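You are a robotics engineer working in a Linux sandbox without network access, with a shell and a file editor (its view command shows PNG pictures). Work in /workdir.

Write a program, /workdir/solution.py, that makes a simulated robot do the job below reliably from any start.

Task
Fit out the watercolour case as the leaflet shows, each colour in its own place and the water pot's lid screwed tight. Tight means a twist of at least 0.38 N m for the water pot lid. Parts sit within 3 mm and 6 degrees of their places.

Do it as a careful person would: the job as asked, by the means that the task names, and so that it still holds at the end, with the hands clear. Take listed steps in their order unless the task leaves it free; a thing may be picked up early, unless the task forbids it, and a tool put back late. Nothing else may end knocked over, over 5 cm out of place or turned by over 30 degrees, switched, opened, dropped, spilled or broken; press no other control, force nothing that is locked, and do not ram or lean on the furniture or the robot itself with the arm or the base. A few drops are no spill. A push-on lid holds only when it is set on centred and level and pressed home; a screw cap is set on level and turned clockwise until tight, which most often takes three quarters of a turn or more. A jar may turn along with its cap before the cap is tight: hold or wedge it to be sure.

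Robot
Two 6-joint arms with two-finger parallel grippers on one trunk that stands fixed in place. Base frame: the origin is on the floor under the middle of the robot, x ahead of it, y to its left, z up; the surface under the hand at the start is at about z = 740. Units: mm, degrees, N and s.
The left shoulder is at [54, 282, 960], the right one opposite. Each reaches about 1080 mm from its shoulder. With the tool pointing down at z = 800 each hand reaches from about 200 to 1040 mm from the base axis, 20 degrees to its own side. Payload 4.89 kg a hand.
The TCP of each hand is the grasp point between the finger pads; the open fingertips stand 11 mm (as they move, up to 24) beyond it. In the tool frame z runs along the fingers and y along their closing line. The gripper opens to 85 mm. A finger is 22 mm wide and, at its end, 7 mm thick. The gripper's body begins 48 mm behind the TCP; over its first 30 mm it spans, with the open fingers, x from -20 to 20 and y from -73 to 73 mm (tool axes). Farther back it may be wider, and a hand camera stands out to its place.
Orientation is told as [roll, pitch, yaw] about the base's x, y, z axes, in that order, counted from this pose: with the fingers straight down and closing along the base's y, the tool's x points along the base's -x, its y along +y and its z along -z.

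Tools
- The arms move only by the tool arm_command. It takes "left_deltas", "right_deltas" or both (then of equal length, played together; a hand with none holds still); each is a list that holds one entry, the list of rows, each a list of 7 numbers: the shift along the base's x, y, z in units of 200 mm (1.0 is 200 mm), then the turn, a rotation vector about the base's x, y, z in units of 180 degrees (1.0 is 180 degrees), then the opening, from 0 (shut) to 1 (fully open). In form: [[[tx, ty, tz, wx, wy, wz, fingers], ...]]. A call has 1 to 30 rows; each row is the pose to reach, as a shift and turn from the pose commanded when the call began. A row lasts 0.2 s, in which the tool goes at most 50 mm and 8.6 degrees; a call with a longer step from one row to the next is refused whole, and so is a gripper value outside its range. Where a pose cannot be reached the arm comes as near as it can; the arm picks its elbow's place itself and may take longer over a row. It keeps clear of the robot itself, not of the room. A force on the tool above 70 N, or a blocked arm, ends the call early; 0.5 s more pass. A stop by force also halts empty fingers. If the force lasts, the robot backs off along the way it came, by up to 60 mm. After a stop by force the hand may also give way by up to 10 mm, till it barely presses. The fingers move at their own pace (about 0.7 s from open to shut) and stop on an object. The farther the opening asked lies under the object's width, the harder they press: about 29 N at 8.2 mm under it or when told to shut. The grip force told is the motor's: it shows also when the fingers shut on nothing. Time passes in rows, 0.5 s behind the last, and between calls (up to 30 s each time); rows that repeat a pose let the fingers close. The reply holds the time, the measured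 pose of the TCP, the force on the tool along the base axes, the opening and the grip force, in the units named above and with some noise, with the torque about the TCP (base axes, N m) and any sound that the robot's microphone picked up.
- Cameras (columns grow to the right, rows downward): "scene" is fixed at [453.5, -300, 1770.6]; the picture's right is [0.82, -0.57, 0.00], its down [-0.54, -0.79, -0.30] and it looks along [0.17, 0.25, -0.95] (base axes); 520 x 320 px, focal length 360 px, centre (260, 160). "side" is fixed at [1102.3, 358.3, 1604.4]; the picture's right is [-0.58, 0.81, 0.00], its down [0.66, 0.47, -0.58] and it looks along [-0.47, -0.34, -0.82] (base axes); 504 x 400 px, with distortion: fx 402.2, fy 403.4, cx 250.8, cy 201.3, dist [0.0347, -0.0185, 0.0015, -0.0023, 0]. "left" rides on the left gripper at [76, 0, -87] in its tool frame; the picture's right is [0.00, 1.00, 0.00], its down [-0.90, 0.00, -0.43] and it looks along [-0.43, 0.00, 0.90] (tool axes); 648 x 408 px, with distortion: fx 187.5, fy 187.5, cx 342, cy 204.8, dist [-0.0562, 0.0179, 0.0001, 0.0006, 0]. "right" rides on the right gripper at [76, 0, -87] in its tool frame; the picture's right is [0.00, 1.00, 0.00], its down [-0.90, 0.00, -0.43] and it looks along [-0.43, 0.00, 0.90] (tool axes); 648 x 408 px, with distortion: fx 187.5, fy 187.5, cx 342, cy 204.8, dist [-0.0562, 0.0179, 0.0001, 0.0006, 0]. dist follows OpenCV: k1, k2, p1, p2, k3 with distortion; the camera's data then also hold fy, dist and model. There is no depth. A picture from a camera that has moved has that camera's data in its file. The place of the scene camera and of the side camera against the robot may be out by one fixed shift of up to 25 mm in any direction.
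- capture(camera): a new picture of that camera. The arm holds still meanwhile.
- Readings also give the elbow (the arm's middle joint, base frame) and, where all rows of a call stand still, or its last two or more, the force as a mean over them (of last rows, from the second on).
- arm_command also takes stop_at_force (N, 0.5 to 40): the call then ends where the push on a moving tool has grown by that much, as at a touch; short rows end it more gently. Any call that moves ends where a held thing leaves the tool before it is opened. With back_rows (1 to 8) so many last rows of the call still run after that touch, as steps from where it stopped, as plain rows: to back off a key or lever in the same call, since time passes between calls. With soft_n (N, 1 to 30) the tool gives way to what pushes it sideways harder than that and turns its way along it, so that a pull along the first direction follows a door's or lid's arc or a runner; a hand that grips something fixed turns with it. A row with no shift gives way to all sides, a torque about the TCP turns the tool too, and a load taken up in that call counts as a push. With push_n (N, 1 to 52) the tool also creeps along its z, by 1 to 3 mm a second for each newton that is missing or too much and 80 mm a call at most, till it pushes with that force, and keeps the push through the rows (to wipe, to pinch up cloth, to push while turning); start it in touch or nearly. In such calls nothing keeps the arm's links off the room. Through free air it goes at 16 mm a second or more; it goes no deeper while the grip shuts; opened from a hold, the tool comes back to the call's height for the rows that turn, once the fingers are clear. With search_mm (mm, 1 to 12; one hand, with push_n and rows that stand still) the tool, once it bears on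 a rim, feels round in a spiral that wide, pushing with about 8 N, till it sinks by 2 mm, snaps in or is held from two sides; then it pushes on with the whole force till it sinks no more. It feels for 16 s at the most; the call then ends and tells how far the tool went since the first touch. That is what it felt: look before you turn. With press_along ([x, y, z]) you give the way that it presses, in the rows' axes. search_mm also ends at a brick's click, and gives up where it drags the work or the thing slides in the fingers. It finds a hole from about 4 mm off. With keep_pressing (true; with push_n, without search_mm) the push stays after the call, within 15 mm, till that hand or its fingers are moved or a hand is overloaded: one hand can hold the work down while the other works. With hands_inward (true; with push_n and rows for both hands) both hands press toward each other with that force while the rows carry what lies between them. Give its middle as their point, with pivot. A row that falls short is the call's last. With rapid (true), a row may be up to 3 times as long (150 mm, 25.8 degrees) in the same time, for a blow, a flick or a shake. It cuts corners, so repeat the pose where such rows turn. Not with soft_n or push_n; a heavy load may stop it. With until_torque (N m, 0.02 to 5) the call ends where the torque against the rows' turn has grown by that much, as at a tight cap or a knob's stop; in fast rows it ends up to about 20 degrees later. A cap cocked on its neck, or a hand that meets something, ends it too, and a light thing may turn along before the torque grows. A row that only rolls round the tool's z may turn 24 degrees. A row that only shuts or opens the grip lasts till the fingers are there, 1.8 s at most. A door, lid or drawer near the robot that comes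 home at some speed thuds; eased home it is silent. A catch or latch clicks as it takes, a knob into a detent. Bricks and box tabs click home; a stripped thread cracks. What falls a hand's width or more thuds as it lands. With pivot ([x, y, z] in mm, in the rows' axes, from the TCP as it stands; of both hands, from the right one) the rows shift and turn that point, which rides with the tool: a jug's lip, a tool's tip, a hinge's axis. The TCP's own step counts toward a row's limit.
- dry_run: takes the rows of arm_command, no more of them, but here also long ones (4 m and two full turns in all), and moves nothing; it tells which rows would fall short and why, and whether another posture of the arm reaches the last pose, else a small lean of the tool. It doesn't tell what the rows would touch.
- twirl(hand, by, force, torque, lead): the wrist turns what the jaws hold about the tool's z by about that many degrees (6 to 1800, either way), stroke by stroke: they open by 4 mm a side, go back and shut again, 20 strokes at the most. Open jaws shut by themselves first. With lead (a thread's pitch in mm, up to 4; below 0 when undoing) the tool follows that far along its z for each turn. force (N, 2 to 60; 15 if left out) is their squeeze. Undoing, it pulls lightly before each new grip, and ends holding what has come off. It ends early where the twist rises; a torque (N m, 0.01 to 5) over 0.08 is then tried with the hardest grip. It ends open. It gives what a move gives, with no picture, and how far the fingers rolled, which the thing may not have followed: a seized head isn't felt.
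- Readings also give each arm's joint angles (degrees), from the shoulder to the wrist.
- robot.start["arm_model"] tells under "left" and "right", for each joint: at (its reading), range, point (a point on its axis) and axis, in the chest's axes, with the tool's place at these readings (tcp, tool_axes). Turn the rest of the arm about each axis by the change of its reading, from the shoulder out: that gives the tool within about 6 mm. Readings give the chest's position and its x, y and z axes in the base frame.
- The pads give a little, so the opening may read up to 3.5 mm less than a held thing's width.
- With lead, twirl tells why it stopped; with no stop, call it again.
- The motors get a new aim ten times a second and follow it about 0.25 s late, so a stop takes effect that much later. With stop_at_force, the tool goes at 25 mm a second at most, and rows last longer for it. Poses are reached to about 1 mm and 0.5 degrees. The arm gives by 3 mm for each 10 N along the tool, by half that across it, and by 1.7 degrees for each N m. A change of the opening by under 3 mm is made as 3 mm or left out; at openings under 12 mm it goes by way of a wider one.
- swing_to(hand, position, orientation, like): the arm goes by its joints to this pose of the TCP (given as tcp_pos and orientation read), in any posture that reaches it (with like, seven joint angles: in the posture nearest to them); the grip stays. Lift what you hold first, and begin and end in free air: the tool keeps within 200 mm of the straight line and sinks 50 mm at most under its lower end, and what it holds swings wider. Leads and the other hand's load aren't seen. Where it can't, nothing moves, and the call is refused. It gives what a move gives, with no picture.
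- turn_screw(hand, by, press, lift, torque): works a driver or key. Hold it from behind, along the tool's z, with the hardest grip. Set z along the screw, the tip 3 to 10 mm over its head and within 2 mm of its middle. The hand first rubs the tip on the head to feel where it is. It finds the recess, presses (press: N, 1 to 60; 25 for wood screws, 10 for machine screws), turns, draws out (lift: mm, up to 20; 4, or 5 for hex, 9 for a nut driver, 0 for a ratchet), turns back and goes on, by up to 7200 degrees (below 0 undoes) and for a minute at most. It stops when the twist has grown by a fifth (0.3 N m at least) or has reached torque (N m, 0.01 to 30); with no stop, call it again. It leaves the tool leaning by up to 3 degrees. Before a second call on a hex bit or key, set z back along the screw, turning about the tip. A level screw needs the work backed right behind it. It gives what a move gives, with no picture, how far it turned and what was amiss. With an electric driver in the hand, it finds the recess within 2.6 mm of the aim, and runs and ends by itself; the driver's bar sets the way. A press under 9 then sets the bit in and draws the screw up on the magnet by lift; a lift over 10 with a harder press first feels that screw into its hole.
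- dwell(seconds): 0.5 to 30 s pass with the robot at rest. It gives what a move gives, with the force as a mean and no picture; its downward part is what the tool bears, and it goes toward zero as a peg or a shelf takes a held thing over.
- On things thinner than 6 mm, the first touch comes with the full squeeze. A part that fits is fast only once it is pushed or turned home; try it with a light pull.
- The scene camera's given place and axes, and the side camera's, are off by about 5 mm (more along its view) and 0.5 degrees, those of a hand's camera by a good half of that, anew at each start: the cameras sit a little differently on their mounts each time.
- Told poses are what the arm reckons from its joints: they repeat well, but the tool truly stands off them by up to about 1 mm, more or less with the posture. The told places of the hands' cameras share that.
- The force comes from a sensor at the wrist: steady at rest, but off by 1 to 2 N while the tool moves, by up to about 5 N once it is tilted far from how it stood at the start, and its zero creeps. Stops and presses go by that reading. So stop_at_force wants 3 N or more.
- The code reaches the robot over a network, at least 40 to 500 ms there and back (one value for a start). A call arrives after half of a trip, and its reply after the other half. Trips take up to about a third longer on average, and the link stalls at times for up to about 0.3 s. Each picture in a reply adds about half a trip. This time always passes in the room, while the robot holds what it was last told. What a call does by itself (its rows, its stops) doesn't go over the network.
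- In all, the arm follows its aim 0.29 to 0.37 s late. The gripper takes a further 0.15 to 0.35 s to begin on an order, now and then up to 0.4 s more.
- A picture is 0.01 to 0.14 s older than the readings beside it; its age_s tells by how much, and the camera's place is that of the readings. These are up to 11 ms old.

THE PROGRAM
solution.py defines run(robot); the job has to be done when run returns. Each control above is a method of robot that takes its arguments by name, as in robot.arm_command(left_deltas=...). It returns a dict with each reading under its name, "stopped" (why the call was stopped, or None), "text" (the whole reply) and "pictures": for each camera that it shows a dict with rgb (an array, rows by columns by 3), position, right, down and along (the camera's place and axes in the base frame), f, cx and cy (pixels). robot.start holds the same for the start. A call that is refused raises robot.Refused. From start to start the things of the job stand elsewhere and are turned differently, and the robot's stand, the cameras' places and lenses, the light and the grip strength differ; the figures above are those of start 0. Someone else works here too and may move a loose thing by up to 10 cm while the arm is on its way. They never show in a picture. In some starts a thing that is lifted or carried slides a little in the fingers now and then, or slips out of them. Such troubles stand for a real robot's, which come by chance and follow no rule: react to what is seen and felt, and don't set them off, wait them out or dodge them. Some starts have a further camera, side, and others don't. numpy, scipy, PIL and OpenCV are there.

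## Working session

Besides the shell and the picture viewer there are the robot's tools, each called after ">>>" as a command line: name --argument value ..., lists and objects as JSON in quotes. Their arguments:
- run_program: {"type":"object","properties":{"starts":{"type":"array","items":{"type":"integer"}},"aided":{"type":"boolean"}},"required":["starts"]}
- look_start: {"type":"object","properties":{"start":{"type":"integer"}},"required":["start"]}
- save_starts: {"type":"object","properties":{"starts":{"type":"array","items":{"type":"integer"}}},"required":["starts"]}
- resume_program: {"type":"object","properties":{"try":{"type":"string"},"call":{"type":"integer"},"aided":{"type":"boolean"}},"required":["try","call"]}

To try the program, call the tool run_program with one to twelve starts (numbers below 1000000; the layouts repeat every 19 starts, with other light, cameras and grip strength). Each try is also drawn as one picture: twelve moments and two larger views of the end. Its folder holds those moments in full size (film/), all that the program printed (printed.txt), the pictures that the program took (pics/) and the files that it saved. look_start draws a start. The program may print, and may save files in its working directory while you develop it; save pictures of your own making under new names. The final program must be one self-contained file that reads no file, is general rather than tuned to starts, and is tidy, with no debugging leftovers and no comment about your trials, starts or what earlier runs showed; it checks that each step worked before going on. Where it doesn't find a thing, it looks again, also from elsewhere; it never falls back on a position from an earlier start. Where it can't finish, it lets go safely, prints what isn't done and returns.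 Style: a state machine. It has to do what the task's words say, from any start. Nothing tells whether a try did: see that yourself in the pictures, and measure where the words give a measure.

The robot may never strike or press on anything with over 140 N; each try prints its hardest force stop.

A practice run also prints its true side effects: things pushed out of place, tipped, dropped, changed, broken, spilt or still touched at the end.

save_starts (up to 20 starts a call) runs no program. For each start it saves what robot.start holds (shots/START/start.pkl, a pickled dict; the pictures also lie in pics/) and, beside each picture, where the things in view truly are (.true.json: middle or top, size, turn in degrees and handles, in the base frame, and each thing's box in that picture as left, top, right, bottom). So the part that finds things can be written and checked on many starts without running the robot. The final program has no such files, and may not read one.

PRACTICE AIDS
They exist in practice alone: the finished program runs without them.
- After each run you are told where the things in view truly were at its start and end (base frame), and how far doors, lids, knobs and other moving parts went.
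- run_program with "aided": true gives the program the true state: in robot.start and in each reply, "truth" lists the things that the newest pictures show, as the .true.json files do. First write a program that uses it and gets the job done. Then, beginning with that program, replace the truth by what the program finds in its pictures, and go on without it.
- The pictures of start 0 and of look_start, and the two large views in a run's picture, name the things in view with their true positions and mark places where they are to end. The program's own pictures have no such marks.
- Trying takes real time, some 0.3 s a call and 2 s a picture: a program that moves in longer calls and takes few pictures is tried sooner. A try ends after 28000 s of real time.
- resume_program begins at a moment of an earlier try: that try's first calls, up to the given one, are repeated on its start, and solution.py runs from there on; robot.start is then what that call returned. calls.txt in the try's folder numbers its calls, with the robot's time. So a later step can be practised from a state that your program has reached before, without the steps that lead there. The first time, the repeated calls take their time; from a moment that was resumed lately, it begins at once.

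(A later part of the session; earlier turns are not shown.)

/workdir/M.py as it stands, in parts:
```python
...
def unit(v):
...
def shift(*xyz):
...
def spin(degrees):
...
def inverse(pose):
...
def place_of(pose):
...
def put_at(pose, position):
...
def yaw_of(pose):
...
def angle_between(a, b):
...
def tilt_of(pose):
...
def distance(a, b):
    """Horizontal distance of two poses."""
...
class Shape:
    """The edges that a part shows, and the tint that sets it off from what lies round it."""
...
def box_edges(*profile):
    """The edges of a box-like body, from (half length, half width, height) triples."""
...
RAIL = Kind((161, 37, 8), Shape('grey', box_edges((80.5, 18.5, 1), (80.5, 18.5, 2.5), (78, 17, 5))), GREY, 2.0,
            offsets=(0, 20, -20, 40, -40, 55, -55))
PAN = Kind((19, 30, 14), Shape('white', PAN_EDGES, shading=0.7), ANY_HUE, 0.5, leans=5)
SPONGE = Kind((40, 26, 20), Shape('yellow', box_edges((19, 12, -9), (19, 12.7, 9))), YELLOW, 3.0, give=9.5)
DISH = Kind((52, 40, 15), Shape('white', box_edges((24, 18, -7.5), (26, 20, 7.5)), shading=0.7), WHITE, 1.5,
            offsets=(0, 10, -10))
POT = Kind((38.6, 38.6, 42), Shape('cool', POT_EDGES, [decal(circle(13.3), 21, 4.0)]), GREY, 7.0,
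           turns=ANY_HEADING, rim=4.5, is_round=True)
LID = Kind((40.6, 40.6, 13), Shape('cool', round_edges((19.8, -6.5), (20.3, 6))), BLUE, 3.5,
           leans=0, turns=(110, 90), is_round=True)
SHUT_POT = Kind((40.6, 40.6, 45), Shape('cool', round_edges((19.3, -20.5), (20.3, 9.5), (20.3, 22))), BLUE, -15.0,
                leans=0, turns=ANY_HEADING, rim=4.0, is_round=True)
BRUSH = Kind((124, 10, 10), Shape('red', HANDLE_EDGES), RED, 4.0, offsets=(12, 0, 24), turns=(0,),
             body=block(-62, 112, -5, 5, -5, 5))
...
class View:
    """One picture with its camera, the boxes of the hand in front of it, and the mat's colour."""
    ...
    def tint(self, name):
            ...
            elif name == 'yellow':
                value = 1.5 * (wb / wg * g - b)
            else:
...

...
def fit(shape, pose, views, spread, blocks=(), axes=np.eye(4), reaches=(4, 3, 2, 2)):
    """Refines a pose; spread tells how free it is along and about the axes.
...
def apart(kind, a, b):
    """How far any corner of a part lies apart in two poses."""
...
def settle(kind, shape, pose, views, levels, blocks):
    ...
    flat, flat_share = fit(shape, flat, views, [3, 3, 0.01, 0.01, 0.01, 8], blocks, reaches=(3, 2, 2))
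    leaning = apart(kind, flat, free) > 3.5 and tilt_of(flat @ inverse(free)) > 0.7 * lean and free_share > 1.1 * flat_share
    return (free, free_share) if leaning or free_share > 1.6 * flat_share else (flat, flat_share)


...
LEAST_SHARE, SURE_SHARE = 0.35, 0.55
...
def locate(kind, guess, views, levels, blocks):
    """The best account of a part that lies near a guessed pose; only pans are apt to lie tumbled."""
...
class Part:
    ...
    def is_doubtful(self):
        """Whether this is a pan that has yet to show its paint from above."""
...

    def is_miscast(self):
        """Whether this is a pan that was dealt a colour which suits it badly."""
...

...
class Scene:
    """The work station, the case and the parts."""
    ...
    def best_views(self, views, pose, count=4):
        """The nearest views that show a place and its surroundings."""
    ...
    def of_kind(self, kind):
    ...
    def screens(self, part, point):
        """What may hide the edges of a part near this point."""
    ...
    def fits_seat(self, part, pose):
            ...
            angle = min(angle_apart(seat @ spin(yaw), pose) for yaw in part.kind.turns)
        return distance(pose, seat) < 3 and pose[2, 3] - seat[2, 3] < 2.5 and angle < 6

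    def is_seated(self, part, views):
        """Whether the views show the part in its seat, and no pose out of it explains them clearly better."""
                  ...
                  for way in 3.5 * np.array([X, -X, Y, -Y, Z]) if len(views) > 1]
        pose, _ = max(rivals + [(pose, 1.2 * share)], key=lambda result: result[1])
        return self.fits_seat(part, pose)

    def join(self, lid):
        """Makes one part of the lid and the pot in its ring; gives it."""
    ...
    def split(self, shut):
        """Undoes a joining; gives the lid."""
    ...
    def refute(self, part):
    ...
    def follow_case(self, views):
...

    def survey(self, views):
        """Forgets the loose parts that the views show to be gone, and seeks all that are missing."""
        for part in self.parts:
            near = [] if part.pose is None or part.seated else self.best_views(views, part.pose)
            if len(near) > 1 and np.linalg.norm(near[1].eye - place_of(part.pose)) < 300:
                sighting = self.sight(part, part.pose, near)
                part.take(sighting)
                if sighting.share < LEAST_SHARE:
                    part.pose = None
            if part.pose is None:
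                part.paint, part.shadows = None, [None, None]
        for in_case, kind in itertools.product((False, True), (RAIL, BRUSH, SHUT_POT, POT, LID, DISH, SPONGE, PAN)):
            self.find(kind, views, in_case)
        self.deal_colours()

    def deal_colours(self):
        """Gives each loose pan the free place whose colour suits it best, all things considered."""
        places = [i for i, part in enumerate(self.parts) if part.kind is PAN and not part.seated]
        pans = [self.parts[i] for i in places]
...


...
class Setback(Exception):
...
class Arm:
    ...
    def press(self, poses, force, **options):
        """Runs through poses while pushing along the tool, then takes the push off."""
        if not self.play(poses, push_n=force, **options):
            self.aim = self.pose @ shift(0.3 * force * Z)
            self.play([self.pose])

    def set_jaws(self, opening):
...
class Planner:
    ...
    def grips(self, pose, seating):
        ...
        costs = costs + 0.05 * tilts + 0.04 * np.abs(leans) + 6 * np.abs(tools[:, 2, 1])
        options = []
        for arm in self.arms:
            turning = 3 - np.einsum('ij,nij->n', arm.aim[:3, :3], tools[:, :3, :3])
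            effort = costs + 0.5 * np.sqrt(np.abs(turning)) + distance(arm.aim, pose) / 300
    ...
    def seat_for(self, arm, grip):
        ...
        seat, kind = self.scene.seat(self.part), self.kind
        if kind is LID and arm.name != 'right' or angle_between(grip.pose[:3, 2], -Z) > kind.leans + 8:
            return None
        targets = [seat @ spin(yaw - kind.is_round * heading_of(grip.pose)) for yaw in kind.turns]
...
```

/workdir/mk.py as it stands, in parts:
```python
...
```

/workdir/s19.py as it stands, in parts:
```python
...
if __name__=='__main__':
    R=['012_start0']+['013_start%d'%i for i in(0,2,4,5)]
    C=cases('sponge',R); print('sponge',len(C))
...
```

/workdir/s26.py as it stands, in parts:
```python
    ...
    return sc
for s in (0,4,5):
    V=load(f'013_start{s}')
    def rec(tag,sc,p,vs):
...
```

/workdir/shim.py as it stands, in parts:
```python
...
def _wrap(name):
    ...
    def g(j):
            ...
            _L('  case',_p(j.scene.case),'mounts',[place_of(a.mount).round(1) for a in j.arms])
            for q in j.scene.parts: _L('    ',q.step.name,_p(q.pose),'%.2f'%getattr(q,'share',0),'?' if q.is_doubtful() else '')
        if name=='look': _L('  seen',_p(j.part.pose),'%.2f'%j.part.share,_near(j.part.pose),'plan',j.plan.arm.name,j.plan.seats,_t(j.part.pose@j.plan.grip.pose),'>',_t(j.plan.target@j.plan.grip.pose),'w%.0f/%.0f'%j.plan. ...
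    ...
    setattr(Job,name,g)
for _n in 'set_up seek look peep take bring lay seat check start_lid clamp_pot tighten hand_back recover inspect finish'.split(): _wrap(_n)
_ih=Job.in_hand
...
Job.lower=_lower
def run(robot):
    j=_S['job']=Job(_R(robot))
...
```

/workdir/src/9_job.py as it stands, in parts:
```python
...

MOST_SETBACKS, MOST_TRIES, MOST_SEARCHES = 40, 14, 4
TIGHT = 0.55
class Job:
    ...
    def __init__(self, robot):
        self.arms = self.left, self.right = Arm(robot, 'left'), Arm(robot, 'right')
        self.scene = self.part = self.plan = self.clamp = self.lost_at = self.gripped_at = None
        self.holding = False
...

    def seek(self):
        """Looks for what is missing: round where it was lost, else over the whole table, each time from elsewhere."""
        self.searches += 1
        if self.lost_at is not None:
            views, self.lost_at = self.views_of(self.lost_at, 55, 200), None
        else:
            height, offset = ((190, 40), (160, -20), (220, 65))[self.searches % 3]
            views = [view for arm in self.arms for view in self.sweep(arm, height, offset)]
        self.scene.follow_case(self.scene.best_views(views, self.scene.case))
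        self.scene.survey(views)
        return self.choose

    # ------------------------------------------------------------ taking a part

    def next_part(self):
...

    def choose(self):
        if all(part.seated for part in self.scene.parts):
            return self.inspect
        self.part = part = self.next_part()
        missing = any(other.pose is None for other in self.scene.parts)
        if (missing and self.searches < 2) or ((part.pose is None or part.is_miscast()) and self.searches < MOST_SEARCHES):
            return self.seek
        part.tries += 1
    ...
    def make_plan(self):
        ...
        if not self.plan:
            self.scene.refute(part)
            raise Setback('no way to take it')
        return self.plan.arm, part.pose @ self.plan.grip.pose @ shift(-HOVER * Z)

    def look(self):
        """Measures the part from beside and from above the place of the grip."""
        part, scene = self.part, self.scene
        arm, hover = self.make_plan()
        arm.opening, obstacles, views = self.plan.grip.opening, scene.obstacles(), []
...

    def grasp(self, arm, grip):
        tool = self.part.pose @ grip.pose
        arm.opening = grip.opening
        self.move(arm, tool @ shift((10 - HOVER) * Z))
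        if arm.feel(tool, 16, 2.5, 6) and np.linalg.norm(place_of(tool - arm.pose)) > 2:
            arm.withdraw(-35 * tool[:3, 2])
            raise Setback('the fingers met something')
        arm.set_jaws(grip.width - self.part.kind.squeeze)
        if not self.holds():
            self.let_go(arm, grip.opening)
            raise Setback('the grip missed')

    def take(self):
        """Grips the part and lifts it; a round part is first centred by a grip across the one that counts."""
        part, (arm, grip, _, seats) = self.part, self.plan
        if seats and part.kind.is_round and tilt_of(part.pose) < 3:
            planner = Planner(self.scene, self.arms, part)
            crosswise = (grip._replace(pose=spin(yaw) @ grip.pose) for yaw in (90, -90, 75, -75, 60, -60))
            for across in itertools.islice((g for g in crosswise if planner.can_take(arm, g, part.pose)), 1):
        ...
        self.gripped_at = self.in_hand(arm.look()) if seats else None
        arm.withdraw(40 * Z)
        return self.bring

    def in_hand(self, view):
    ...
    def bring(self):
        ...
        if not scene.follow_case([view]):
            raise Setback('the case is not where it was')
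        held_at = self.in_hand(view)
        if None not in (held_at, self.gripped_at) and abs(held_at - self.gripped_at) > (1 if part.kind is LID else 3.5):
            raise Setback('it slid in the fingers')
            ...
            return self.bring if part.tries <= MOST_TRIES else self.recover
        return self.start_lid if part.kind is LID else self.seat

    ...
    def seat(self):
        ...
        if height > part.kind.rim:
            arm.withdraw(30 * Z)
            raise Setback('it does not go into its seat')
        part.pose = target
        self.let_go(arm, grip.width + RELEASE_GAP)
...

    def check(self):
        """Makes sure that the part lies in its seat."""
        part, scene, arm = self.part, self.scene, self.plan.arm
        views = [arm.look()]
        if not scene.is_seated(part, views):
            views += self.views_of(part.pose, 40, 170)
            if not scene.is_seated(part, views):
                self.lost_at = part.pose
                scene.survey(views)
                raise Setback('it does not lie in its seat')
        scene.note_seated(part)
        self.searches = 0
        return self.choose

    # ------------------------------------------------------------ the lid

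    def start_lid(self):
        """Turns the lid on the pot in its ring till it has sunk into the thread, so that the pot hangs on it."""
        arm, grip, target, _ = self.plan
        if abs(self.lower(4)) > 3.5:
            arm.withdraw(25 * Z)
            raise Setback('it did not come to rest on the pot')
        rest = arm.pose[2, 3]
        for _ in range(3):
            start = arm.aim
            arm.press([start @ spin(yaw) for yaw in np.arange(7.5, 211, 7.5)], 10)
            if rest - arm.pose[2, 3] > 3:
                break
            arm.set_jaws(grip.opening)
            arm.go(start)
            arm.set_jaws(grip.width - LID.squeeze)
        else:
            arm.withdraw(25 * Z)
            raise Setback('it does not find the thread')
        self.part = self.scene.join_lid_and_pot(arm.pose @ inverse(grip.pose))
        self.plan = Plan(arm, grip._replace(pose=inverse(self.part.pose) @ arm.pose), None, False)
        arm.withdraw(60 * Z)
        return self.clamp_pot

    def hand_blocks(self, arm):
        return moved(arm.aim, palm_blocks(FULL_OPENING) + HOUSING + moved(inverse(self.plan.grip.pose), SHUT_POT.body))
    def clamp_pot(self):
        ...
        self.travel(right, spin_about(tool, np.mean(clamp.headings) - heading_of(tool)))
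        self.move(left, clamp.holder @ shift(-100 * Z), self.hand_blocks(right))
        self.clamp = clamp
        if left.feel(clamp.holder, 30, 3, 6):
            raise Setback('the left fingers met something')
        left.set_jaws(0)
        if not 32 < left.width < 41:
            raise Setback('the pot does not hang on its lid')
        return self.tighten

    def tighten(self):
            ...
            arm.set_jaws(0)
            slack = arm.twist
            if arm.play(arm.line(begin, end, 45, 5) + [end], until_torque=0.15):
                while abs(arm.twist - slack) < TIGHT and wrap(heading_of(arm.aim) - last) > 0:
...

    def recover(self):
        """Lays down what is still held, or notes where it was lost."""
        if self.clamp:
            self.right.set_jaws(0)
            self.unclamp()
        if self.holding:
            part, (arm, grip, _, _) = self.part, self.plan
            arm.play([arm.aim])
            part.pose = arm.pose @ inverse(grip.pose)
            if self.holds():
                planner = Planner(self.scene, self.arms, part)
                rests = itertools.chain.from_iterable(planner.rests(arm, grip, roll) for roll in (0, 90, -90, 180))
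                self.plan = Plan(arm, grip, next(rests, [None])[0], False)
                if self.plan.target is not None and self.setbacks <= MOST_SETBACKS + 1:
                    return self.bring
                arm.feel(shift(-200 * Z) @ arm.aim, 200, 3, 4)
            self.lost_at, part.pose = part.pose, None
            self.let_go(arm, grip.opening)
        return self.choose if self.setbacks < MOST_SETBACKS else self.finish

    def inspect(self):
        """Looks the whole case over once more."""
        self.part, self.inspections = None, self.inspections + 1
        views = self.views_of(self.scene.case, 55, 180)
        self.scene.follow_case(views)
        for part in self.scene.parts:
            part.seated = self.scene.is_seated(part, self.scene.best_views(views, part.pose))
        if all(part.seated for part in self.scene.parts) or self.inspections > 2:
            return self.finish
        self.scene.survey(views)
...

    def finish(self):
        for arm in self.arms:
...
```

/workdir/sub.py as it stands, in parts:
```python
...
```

View /workdir/v/a.png

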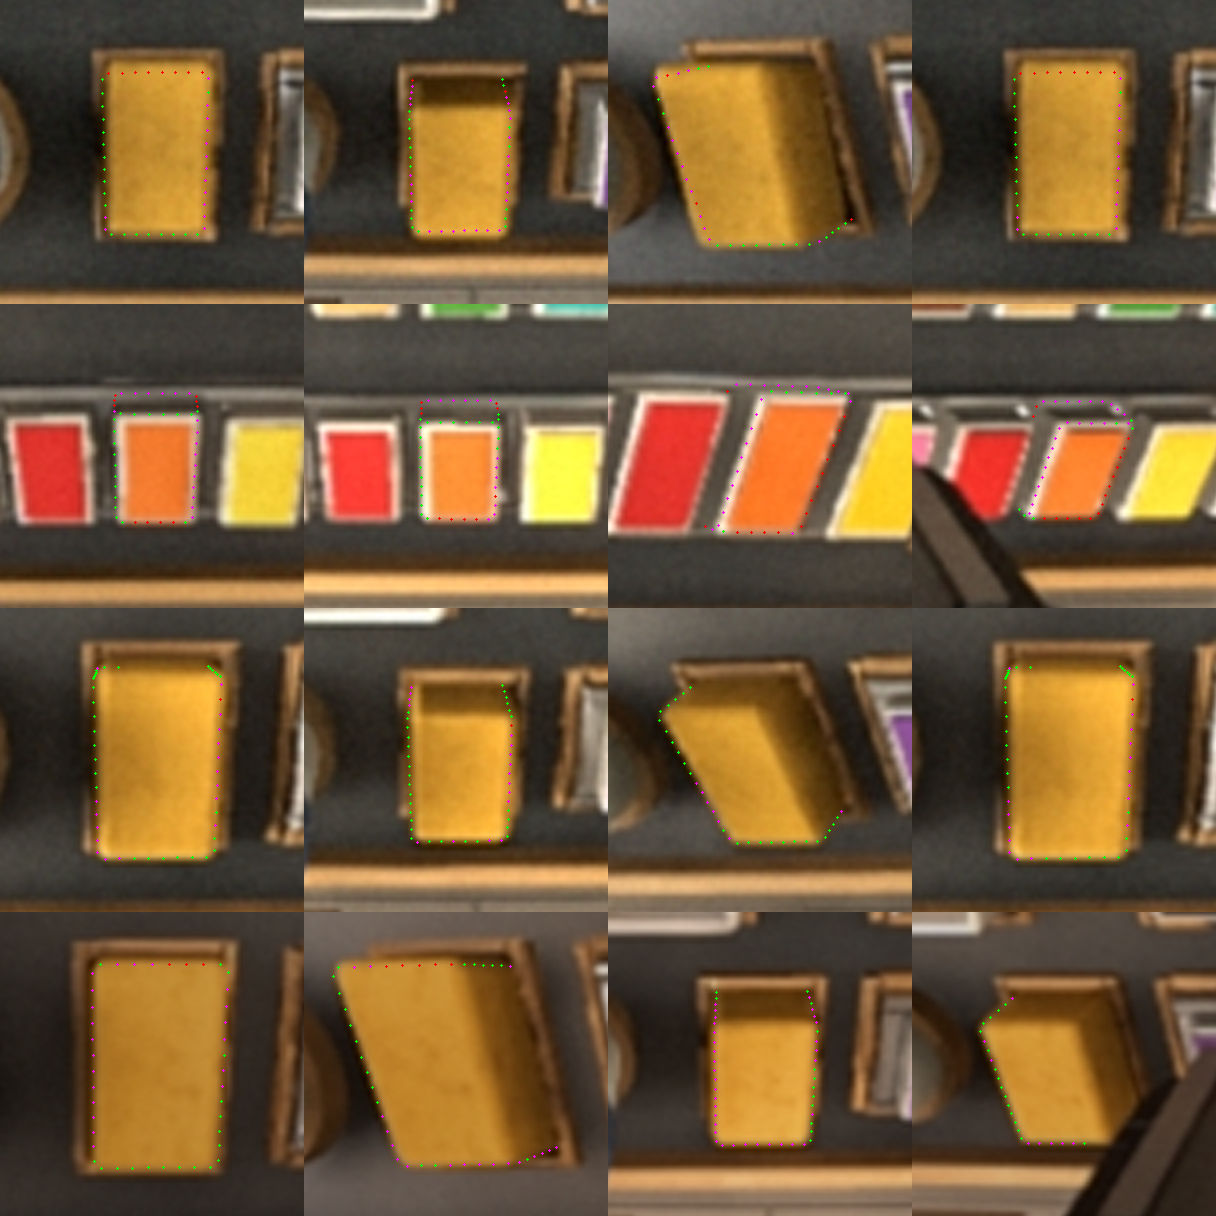

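```bash
cd /workdir && grep -n "cy" s19.py | head -5; cat > s28.py <<'E'
exec(open('s26.py').read().split('for s in (0,4,5)')[0])
import s22
_t=View.tint
def tint(self,name):
    if name.startswith('cy'):
        if name not in self.maps:
            r,g,b=cv2.split(cv2.GaussianBlur(np.float32(self.rgb),(0,0),.6)); wr,wg,wb=map(float,self.wood)
            self.maps[name]=100*np.log((g+3)/(b+3)*wb/wg).clip(0,float(name[2:]))
        return self.maps[name]
    return _t(self,name)
View.tint=tint
IN=[]
for s in (0,4,5):
    V=load(f'013_start{s}'); es=[e for e in V.values() if e['state']=='inspect']; sc=sc_of(es[-1]); vs=[e['view'] for e in es]; sc.follow_case(vs)
    p=sc.of_kind(SPONGE)[0]; IN.append((p.pose,sc.best_views(vs,p.pose),sc.screens(p,place_of(p.pose))))
MAT_=[]
for run in ['013_start%d'%s for s in (0,2,4,5)]+['014_start%d'%s for s in (1,2,3,4,5,14)]:
    V=load(run); es=[e for e in V.values() if e['state'] in('set_up',)]; e=[e for e in V.values() if e['state']!='set_up'][0]; sc=sc_of(e); p=sc.of_kind(SPONGE)[0]
    if tilt_of(p.pose)>5: print(run,'tilted',tilt_of(p.pose)); p.pose=put_at(spin(yaw_of(p.pose)),[*p.pose[:2,3],sc.station[2,3]+10])
    vs=[x['view'] for x in es if x['hand']=='right'][-8:]
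    MAT_.append((p.pose,sc.best_views(vs,p.pose),[]))
for t in ('yellow','cy0.6','cy0.9'):
  for prof in (((19,12,-9),(19,12.7,9)),((20,13,-10),(20,13,10)),((19.5,12.5,-9),(19.7,13,9.5)),((20,13,-9),(20,13,8),(19,12,10))):
    sh=Shape(t,box_edges(*prof)); out=[]
    for P,vs,bl in IN+MAT_:
        a=fit(sh,P,vs,[2,2,.1,.1,.1,4],bl); b=fit(sh,a[0],vs,[3,3,3,6,6,5],bl); out.append([a[1],b[1]/max(a[1],.01),b[0][2,3]-P[2,3],tilt_of(b[0])])
    out=np.array(out); print(t,prof[1],'case',out[:3].mean(0),'mat',np.median(out[3:],0),'min',out[3:,0].min().round(2))
E
OMP_NUM_THREADS=1 python s28.py
```

```text
47:    for t in('yellow','cy0.5','cy0.8'): print(t); tune(C,lambda p:Shape(t,box_edges(p[:3],p[3:])),[19,12,-9,19,12.7,9],[.5,.5,1]*2)
013_start2 tilted 6.308596080874663
013_start4 tilted 76.93427052217393
014_start1 tilted 18.34519372740646
014_start2 tilted 6.010143156178181
014_start4 tilted 75.96432401456912
yellow (19, 12.7, 9) case [0.53 1.2  1.31 4.68] mat [ 0.62  1.03 -0.03  2.95] min 0.41
yellow (20, 13, 10) case [0.55 1.1  0.35 4.81] mat [ 0.57  1.09 -1.31  3.36] min 0.32
yellow (19.7, 13, 9.5) case [0.6  1.14 0.33 4.99] mat [ 0.65  1.03 -0.41  3.03] min 0.37
yellow (20, 13, 8) case [0.57 1.18 0.83 4.15] mat [ 0.6   1.05 -0.07  4.7 ] min 0.36
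cy0.6 (19, 12.7, 9) case [0.43 1.08 1.23 5.12] mat [0.59 1.08 0.21 4.65] min 0.36
cy0.6 (20, 13, 10) case [0.47 1.19 2.02 5.68] mat [ 0.5   1.2  -0.17  8.62] min 0.33
cy0.6 (19.7, 13, 9.5) case [0.45 1.12 2.45 5.8 ] mat [ 0.55  1.18 -0.01  7.17] min 0.36
cy0.6 (20, 13, 8) case [0.45 1.2  2.64 4.68] mat [ 0.54  1.15 -0.21  7.01] min 0.35
cy0.9 (19, 12.7, 9) case [0.53 1.15 0.42 3.8 ] mat [0.55 1.1  0.12 5.77] min 0.4
cy0.9 (20, 13, 10) case [0.5  1.19 1.89 5.52] mat [ 0.49  1.2  -0.07  8.61] min 0.33
cy0.9 (19.7, 13, 9.5) case [0.5  1.14 2.4  5.48] mat [0.52 1.18 0.01 8.59] min 0.39
cy0.9 (20, 13, 8) case [0.5  1.17 2.59 5.65] mat [0.53 1.1  0.22 7.47] min 0.36
```

```bash
cd /workdir && python - <<'E'
s=open('s28.py').read()
s=s[:s.index("for t in ('yellow'")].replace("print(run,'tilted',tilt_of(p.pose)); ","")+'''
for t,shd in (('yellow',0),('yellow',.7),('cy0.9',.7)):
  for prof in (((19.5,12.5,-9),(19.7,13,9.5)),((19.5,12.5,-10),(20,13,10)),((19,12,-8),(20,13,9.5)),((19,12,-9),(19.5,12.7,9.5))):
    sh=Shape(t,box_edges(*prof),shading=shd); out=[]
    for P,vs,bl in IN+MAT_:
        a=fit(sh,P,vs,[2,2,.1,.1,.1,4],bl); b=fit(sh,a[0],vs,[3,3,3,6,6,5],bl); out.append([a[1],b[1]/max(a[1],.01),b[0][2,3]-P[2,3],tilt_of(b[0])])
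    out=np.array(out); print(t,shd,prof,'case',out[:3].mean(0),'mat',np.median(out[3:],0),'min',out[3:,0].min().round(2))
sh=Shape('yellow',box_edges((19.5,12.5,-9),(19.7,13,9.5)),shading=.7); ims=[]
for P,vs,bl in [MAT_[i] for i in (1,2,4)]:
    a=fit(sh,P,vs,[2,2,.1,.1,.1,4],bl); ims+=[draw(sh,a[0],v,bl,s=4,r=34) for v in (vs*4)[:4]]
show(ims,4)
'''
open('s28.py','w').write(s)
E
OMP_NUM_THREADS=1 python s28.py
```

```text
yellow 0 ((19.5, 12.5, -9), (19.7, 13, 9.5)) case [0.6  1.14 0.33 4.99] mat [ 0.65  1.03 -0.41  3.03] min 0.37
yellow 0 ((19.5, 12.5, -10), (20, 13, 10)) case [0.58 1.17 0.05 5.89] mat [ 0.62  1.08 -0.97  4.72] min 0.35
yellow 0 ((19, 12, -8), (20, 13, 9.5)) case [ 0.59  1.16 -0.14  4.66] mat [ 0.68  1.11 -1.08  2.  ] min 0.39
yellow 0 ((19, 12, -9), (19.5, 12.7, 9.5)) case [0.57 1.17 0.68 4.23] mat [ 0.69  1.04 -0.38  3.2 ] min 0.41
yellow 0.7 ((19.5, 12.5, -9), (19.7, 13, 9.5)) case [0.59 1.1  0.21 3.39] mat [ 0.6   1.06 -0.62  4.18] min 0.32
yellow 0.7 ((19.5, 12.5, -10), (20, 13, 10)) case [ 0.61  1.06 -0.23  3.  ] mat [ 0.59  1.11 -1.2   4.71] min 0.3
yellow 0.7 ((19, 12, -8), (20, 13, 9.5)) case [0.61 1.08 0.3  2.88] mat [ 0.61  1.13 -1.18  3.09] min 0.33
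yellow 0.7 ((19, 12, -9), (19.5, 12.7, 9.5)) case [0.56 1.16 0.47 2.82] mat [ 0.62  1.08 -0.35  4.9 ] min 0.35
cy0.9 0.7 ((19.5, 12.5, -9), (19.7, 13, 9.5)) case [0.43 1.19 2.28 6.37] mat [0.45 1.19 0.08 6.99] min 0.31
cy0.9 0.7 ((19.5, 12.5, -10), (20, 13, 10)) case [0.44 1.2  2.26 7.75] mat [ 0.44  1.24 -0.67  9.37] min 0.29
cy0.9 0.7 ((19, 12, -8), (20, 13, 9.5)) case [0.42 1.15 1.14 3.11] mat [ 0.49  1.18 -0.13  7.15] min 0.32
cy0.9 0.7 ((19, 12, -9), (19.5, 12.7, 9.5)) case [0.42 1.29 1.72 4.15] mat [ 0.51  1.12 -0.07  6.4 ] min 0.32
```

View /workdir/v/a.png

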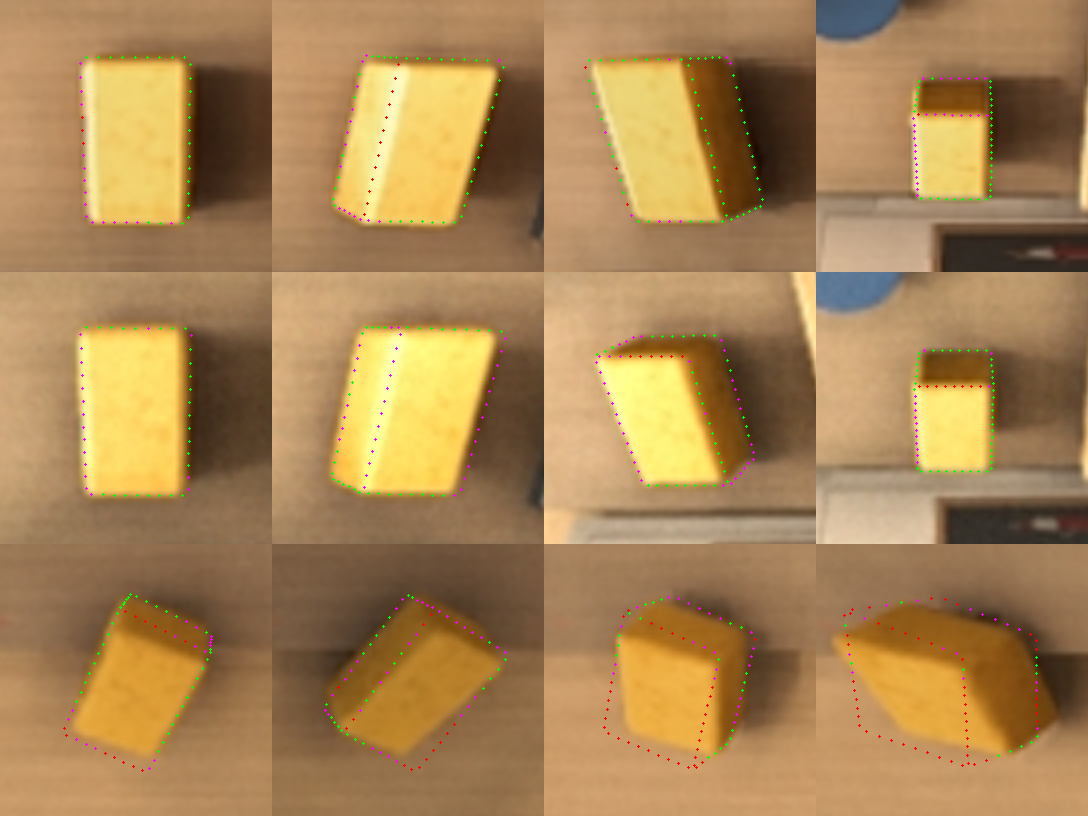

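```bash
cd /workdir && python - <<'E'
from sub import *
sub(4,"value = 1.5 * (wb / wg * g - b)","value = np.maximum(1.5 * (wb / wg * g - b), 2.5 * (np.minimum(r, g) - 220))")
sub(3,"box_edges((19, 12, -9), (19, 12.7, 9))","box_edges((19.3, 12.3, -9), (19.7, 13, 9.5))")
s=open('s28.py').read()
s=s[:s.index("for t,shd in")]+'''
for P,vs,bl in IN+MAT_:
    a=fit(SPONGE.shape,P,vs,[2,2,.1,.1,.1,4],bl); b=fit(SPONGE.shape,a[0],vs,[3,3,3,6,6,5],bl); r=locate(SPONGE,shift(2,2,0)@P@spin(5),vs,np.array([P[2,3]-10,P[2,3]-19]),bl)
    print(np.round([a[1],b[1]/max(a[1],.01),b[0][2,3]-P[2,3],tilt_of(b[0]),r.share,tilt_of(r.pose)],2))
'''
open('s28.py','w').write(s)
E
OMP_NUM_THREADS=1 python s28.py | paste - -; OMP_NUM_THREADS=1 python s26.py | grep insp;  OMP_NUM_THREADS=1 python s22.py | grep -A1 sponge | head -6
```

```text
[0.59 1.21 2.03 6.09 0.73 7.22]	[ 0.61  1.12 -1.82  2.38  0.61  0.  ]
[0.59 1.13 0.7  6.69 0.58 0.  ]	[ 0.77  1.03 -0.66  2.68  0.77  0.  ]
[0.67 1.01 0.1  2.93 0.67 0.  ]	[ 0.64  1.11 -0.63  6.75  0.64  0.  ]
[ 0.75  1.03 -0.55  2.28  0.75  0.  ]	[ 0.38  1.75 -1.87 18.45  0.68 18.87]
[0.6  1.08 0.81 2.5  0.61 0.  ]	[ 0.77  1.01 -0.56  2.39  0.77  0.  ]
[ 0.63  1.17 -1.09  6.81  0.74  7.03]	[ 0.77  1.02 -0.01  1.58  0.77  0.  ]
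[ 0.67  1.05 -0.44  3.03  0.67  0.  ]	
('insp', 'brush') pass 3 3 caught [1.   1.   1.   0.33]
('insp', 'dish') pass 3 3 caught [1. 1. 1. 1.]
('insp', 'pan') pass 32 33 caught [1.   1.   0.94 0.82]
('insp', 'pot') pass 3 3 caught [1. 1. 1. 1.]
('insp', 'rail') pass 6 6 caught [1.   1.   0.83 0.33]
('insp', 'sponge') pass 2 3 caught [0.67 1.   1.   1.  ]
('insp', 'white') pass 3 3 caught [1.   1.   1.   0.33]
3 sponge [-0.43  1.3   0.    0.64]
5 sponge [-1.44  0.15  0.    0.55]
14 sponge [-0.09 -0.39  0.    0.63]
14 sponge [0.56 0.31 0.   0.69]
== 4 mean [-0.35  0.34  0.    0.63] sd [0.72 0.61 0.   0.05]
```

```bash
cd /workdir && python - <<'E'
from sub import *
sub(6,"rivals + [(pose, 1.2 * share)]","rivals + [(pose, 1.25 * share)]")
sub(6,"pose[2, 3] - seat[2, 3] < 2.5 and angle < 6","pose[2, 3] - seat[2, 3] < 2.5 and angle < 7")
sub(5,"""    leaning = apart(kind, flat, free) > 3.5 and tilt_of(flat @ inverse(free)) > 0.7 * lean and free_share > 1.1 * flat_share
    return (free, free_share) if leaning or free_share > 1.6 * flat_share else (flat, flat_share)""",
"""    leaning = apart(kind, flat, free) > 3.5 and tilt_of(flat @ inverse(free)) > 0.7 * lean
    doubt = 1.6 if not leaning else 1.1 if len(levels) > 1 else 1.3
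    return (free, free_share) if free_share > doubt * flat_share else (flat, flat_share)""")
between(6,"    def survey(self, views):","    def deal_colours(self):",'''    def survey(self, views):
        """Checks the parts that the views show from near by, and seeks all that are missing."""
        for part in self.parts:
            near = [] if part.pose is None else self.best_views(views, part.pose)
            if len(near) > 1 and np.linalg.norm(near[1].eye - place_of(part.pose)) < 280:
                part.seated = part.seated and self.is_seated(part, near)
                if not part.seated:
                    sighting = self.sight(part, part.pose, near)
                    part.take(sighting)
                    if sighting.share < LEAST_SHARE:
                        part.pose = None
            if part.pose is None:
                part.paint, part.shadows = None, [None, None]
        for in_case, kind in itertools.product((False, True), (RAIL, BRUSH, SHUT_POT, POT, LID, DISH, SPONGE, PAN)):
            self.find(kind, views, in_case)
        self.deal_colours()

''')
sub(6,'''    def is_miscast(self):''','''    def is_ready(self):
        """Whether nothing is left to do with this part but to seat it."""
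        return not (self.is_doubtful() or self.kind is LID or self.kind is SHUT_POT and not self.is_tight)

    def is_miscast(self):''')

sub(7,'''        """Runs through poses while pushing along the tool, then takes the push off."""
        if not self.play(poses, push_n=force, **options):
            self.aim = self.pose @ shift(0.3 * force * Z)
            self.play([self.pose])
''','''        """Runs through poses while pushing along the tool, then takes the push off; gives the torque under it."""
        ended = self.play(poses, push_n=force, **options)
        torque = self.torque
        if not ended:
            self.aim = self.pose @ shift(0.3 * force * Z)
            self.play([self.pose])
        return torque

    def idle_torque(self):
        """The mean of a few readings at rest."""
        readings = []
        for _ in range(4):
            self.play([self.aim])
            readings.append(self.torque)
        return np.mean(readings, 0)
''')

sub(8,"""        options = []
        for arm in self.arms:
            turning""","""        for miss in self.part.misses:
            costs = costs + 2 * (np.abs(tools - miss)[:, :3].max(1) < [0.1, 0.1, 0.1, 2]).all(1)
        options = []
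        for arm in self.arms:
            turning""")
sub(8,"""        if kind is LID and arm.name != 'right' or angle_between(grip.pose[:3, 2], -Z) > kind.leans + 8:
            return None""","""        to_be_turned = kind in (LID, SHUT_POT) and not self.part.is_tight
        if to_be_turned and arm.name != 'right' or angle_between(grip.pose[:3, 2], -Z) > kind.leans + 8:
            return None""")

sub(9,"MOST_SETBACKS, MOST_TRIES, MOST_SEARCHES = 40, 14, 4","MOST_SETBACKS, MOST_TRIES, MOST_SEARCHES, MOST_PROBES = 40, 20, 4, 16")
sub(9,"self.scene = self.part = self.plan = self.clamp = self.lost_at = self.gripped_at = None","self.scene = self.part = self.plan = self.lid_plan = self.clamp = self.unsure_at = self.gripped_at = None")
between(9,"    def seek(self):","    # ------------------------------------------------------------ taking a part",'''    def seek(self):
        """Looks round the place of a setback, or else over the whole table, each time from elsewhere."""
        if self.unsure_at is not None:
            place, self.unsure_at = self.unsure_at, None
            views = self.views_of(place, 55, 190)
        else:
            self.searches += 1
            height, offset = ((190, 40), (160, -20), (220, 65))[self.searches % 3]
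            views = [view for arm in self.arms for view in self.sweep(arm, height, offset)]
        self.scene.follow_case(self.scene.best_views(views, self.scene.case))
        self.scene.survey(views)
        return self.choose

''')
sub(9,"if (missing and self.searches < 2) or ((part.pose is None or part.is_miscast()) and self.searches < MOST_SEARCHES):\n            return self.seek",
"if self.searches < (MOST_SEARCHES if part.pose is None or part.is_miscast() else missing):\n            return self.seek")
sub(9,"""            scene.refute(part)
            self.lost_at = hover
            raise Setback('it is not where it was seen')
        part.take(sighting)
        scene.deal_colours()
        if part is not self.next_part():
            return self.choose
""","""            self.unsure_at = part.pose
            scene.refute(part)
            raise Setback('it is not where it was seen')
        part.take(sighting)
        scene.deal_colours()
        part.seated = part.is_ready() and scene.is_seated(part, views)
        if part.seated or part is not self.next_part():
            return self.choose
""")
between(9,"    def grasp(self, arm, grip):","    def take(self):",'''    def grasp(self, arm, grip):
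        part, tool = self.part, self.part.pose @ grip.pose
        arm.opening = grip.opening
        self.move(arm, tool @ shift((10 - HOVER) * Z))
        if arm.feel(tool, 16, 2.5, 6) and np.linalg.norm(place_of(tool - arm.pose)) > 2:
            arm.withdraw(-35 * tool[:3, 2])
            trouble = 'the fingers met something'
        else:
            arm.set_jaws(grip.width - part.kind.squeeze)
            if self.holds():
                return
            self.let_go(arm, grip.opening)
            trouble = 'the grip missed'
        part.misses.append(tool)
        self.unsure_at = part.pose
        raise Setback(trouble)

''')
sub(9,"""        arm.withdraw(40 * Z)
        return self.bring
""","""        arm.withdraw(40 * Z)
        return self.clamp_pot if seats and part.kind is SHUT_POT and not part.is_tight else self.bring
""")
sub(9,"""            raise Setback('the case is not where it was')
""","""            self.unsure_at = scene.case
            raise Setback('the case is not where it was')
""")
sub(9,"abs(held_at - self.gripped_at) > (1 if part.kind is LID else 3.5)","abs(held_at - self.gripped_at) > 3.5")
sub(9,"return self.start_lid if part.kind is LID else self.seat","return self.set_lid_on if part.kind is LID else self.seat")
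sub(9,"""            arm.withdraw(30 * Z)
            raise Setback('it does not go into its seat')""","""            arm.withdraw(30 * Z)
            self.unsure_at = target
            raise Setback('it does not go into its seat')""")
between(9,"    def check(self):","    def hand_blocks(self, arm):",'''    def check(self):
        """Makes sure that the part lies in its seat; a rail, which will bear the pans, is seen from all sides."""
        part, scene = self.part, self.scene
        part.seated = True
        if part.kind is RAIL or not scene.is_seated(part, [self.plan.arm.look()]):
            self.unsure_at = part.pose
            self.seek()
        if not part.seated:
            raise Setback('it does not lie in its seat')
        self.searches = 0
        return self.choose

    # ------------------------------------------------------------ the lid

    def set_lid_on(self):
        """Sets the lid on the pot; where it comes down on the rim, the tilting torque tells which way the neck is."""
        arm, grip, target, _ = self.plan
        tool = target @ grip.pose
        arm.go(shift(18 * Z) @ tool)
        idle, rim = arm.idle_torque(), -np.inf
        for _ in range(MOST_PROBES):
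            arm.go(shift(5 * Z) @ tool)
            if not arm.feel(shift(-10 * Z) @ tool, 15, 1, 4):
                arm.withdraw(35 * Z)
                self.unsure_at = target
                raise Setback('the pot is not under it')
            rim = max(rim, arm.pose[2, 3])
            lever = np.cross(Z, arm.press([arm.aim] * 6, 12) - idle)
            if arm.pose[2, 3] < max(tool[2, 3] - 4.2, rim - 3.8):
                return self.start_thread
            tool = shift(place_of(arm.pose - tool) * [1, 1, 0] + 0.7 * unit(lever)) @ tool
            arm.go(shift(4 * Z) @ arm.aim)
        return self.lift_pot

    def start_thread(self):
        """Turns the lid on while the pot stands in its ring, with the tool in line with the pot."""
        arm, grip, target, _ = self.plan
        tool = target @ grip.pose
        if distance(arm.pose, tool) > 1.8:
            arm.set_jaws(grip.opening)
            arm.go(put_at(tool, [*tool[:2, 3], arm.pose[2, 3]]))
            arm.set_jaws(grip.width - LID.squeeze)
        arm.press([arm.aim @ spin(yaw) for yaw in np.arange(7.5, 211, 7.5)], 10)
        return self.lift_pot

    def lift_pot(self):
        """Lifts the lid; that the pot hangs on it shows when the other hand takes hold."""
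        arm, grip, _, _ = self.lid_plan = self.plan
        self.part.pose = arm.pose @ inverse(grip.pose)
        self.part = self.scene.join(self.part)
        self.plan = Plan(arm, grip._replace(pose=inverse(self.part.pose) @ arm.pose), None, False)
        arm.withdraw(60 * Z)
        return self.clamp_pot

''')
sub(9,"""        self.move(left, clamp.holder @ shift(-100 * Z), self.hand_blocks(right))
        self.clamp = clamp
""","""        if not self.holds():
            raise Setback('it left the fingers')
        self.move(left, clamp.holder @ shift(-100 * Z), self.hand_blocks(right))
        self.clamp = clamp
""")
sub(9,"""        if not 32 < left.width < 41:
            raise Setback('the pot does not hang on its lid')
""","""        if left.width < 25:
            self.part, self.plan, self.unsure_at = self.scene.split(self.part), self.lid_plan, self.scene.seat(self.part)
            raise Setback('the pot does not hang on it')
""")
sub(9,"""            slack = arm.twist
""","""            if not self.holds():
                raise Setback('the lid is not between the fingers')
            slack = arm.torque[2]
""")
s=open('src/9_job.py').read().replace('arm.twist','arm.torque[2]'); open('src/9_job.py','w').write(s)
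between(9,"    def recover(self):","    def finish(self):",'''    def recover(self):
        """Lays down what is still held, or notes where it was lost; then looks round there."""
        if self.clamp:
            self.right.set_jaws(0)
            if not self.holds():
                self.left.feel(shift(-100 * Z) @ self.left.aim, 50, 2, 4)
            self.unclamp()
        if self.holding:
            part, (arm, grip, _, _) = self.part, self.plan
            arm.play([arm.aim])
            part.pose = arm.pose @ inverse(grip.pose)
            if self.holds():
                planner = Planner(self.scene, self.arms, part)
                rests = itertools.chain.from_iterable(planner.rests(arm, grip, roll) for roll in (0, 90, -90, 180))
                self.plan = Plan(arm, grip, next(rests, [None])[0], False)
                if self.plan.target is not None and self.setbacks <= MOST_SETBACKS + 1:
                    return self.bring
                arm.feel(shift(-200 * Z) @ arm.aim, 200, 3, 4)
            self.unsure_at, part.pose = part.pose, None
            self.let_go(arm, grip.opening)
        return self.choose

    def inspect(self):
        """Looks the whole case over once more."""
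        self.part, self.unsure_at, self.inspections = None, self.scene.case, self.inspections + 1
        self.seek()
        return self.finish if all(part.seated for part in self.scene.parts) or self.inspections > 3 else self.choose

''')
sub(9,"""    def choose(self):
        if all""","""    def choose(self):
        if self.setbacks >= MOST_SETBACKS:
            return self.finish
        if self.unsure_at is not None:
            return self.seek
        if all""")
s=open('shim.py').read()
s=s.replace("start_lid clamp_pot","set_lid_on start_thread lift_pot clamp_pot")
s=s.replace("'?' if q.is_doubtful() else '')","'?' if q.is_doubtful() else '','S' if q.seated else '')")
s=s.replace("def run(robot):","""_is=Scene.is_seated
def _iss(s,p,v):
    r=_is(s,p,v)
    if not r and p.seated: _L('  NOTSEATED',p.step.name,len(v))
    return r
Scene.is_seated=_iss
def run(robot):""")
open('shim.py','w').write(s)
E
grep -n "lost_at\|misfit\|measure(" src/*; python mk.py shim.py && python -c "import solution"; sed -n '/def choose/,/def make_plan/p' src/9_job.py
```

```text
    def choose(self):
        if self.setbacks >= MOST_SETBACKS:
            return self.finish
        if self.unsure_at is not None:
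            return self.seek
        if all(part.seated for part in self.scene.parts):
            return self.inspect
        self.part = part = self.next_part()
        missing = any(other.pose is None for other in self.scene.parts)
        if self.searches < (MOST_SEARCHES if part.pose is None or part.is_miscast() else missing):
            return self.seek
        part.tries += 1
        return self.finish if part.pose is None or part.tries > MOST_TRIES else self.look

    def make_plan(self):
```

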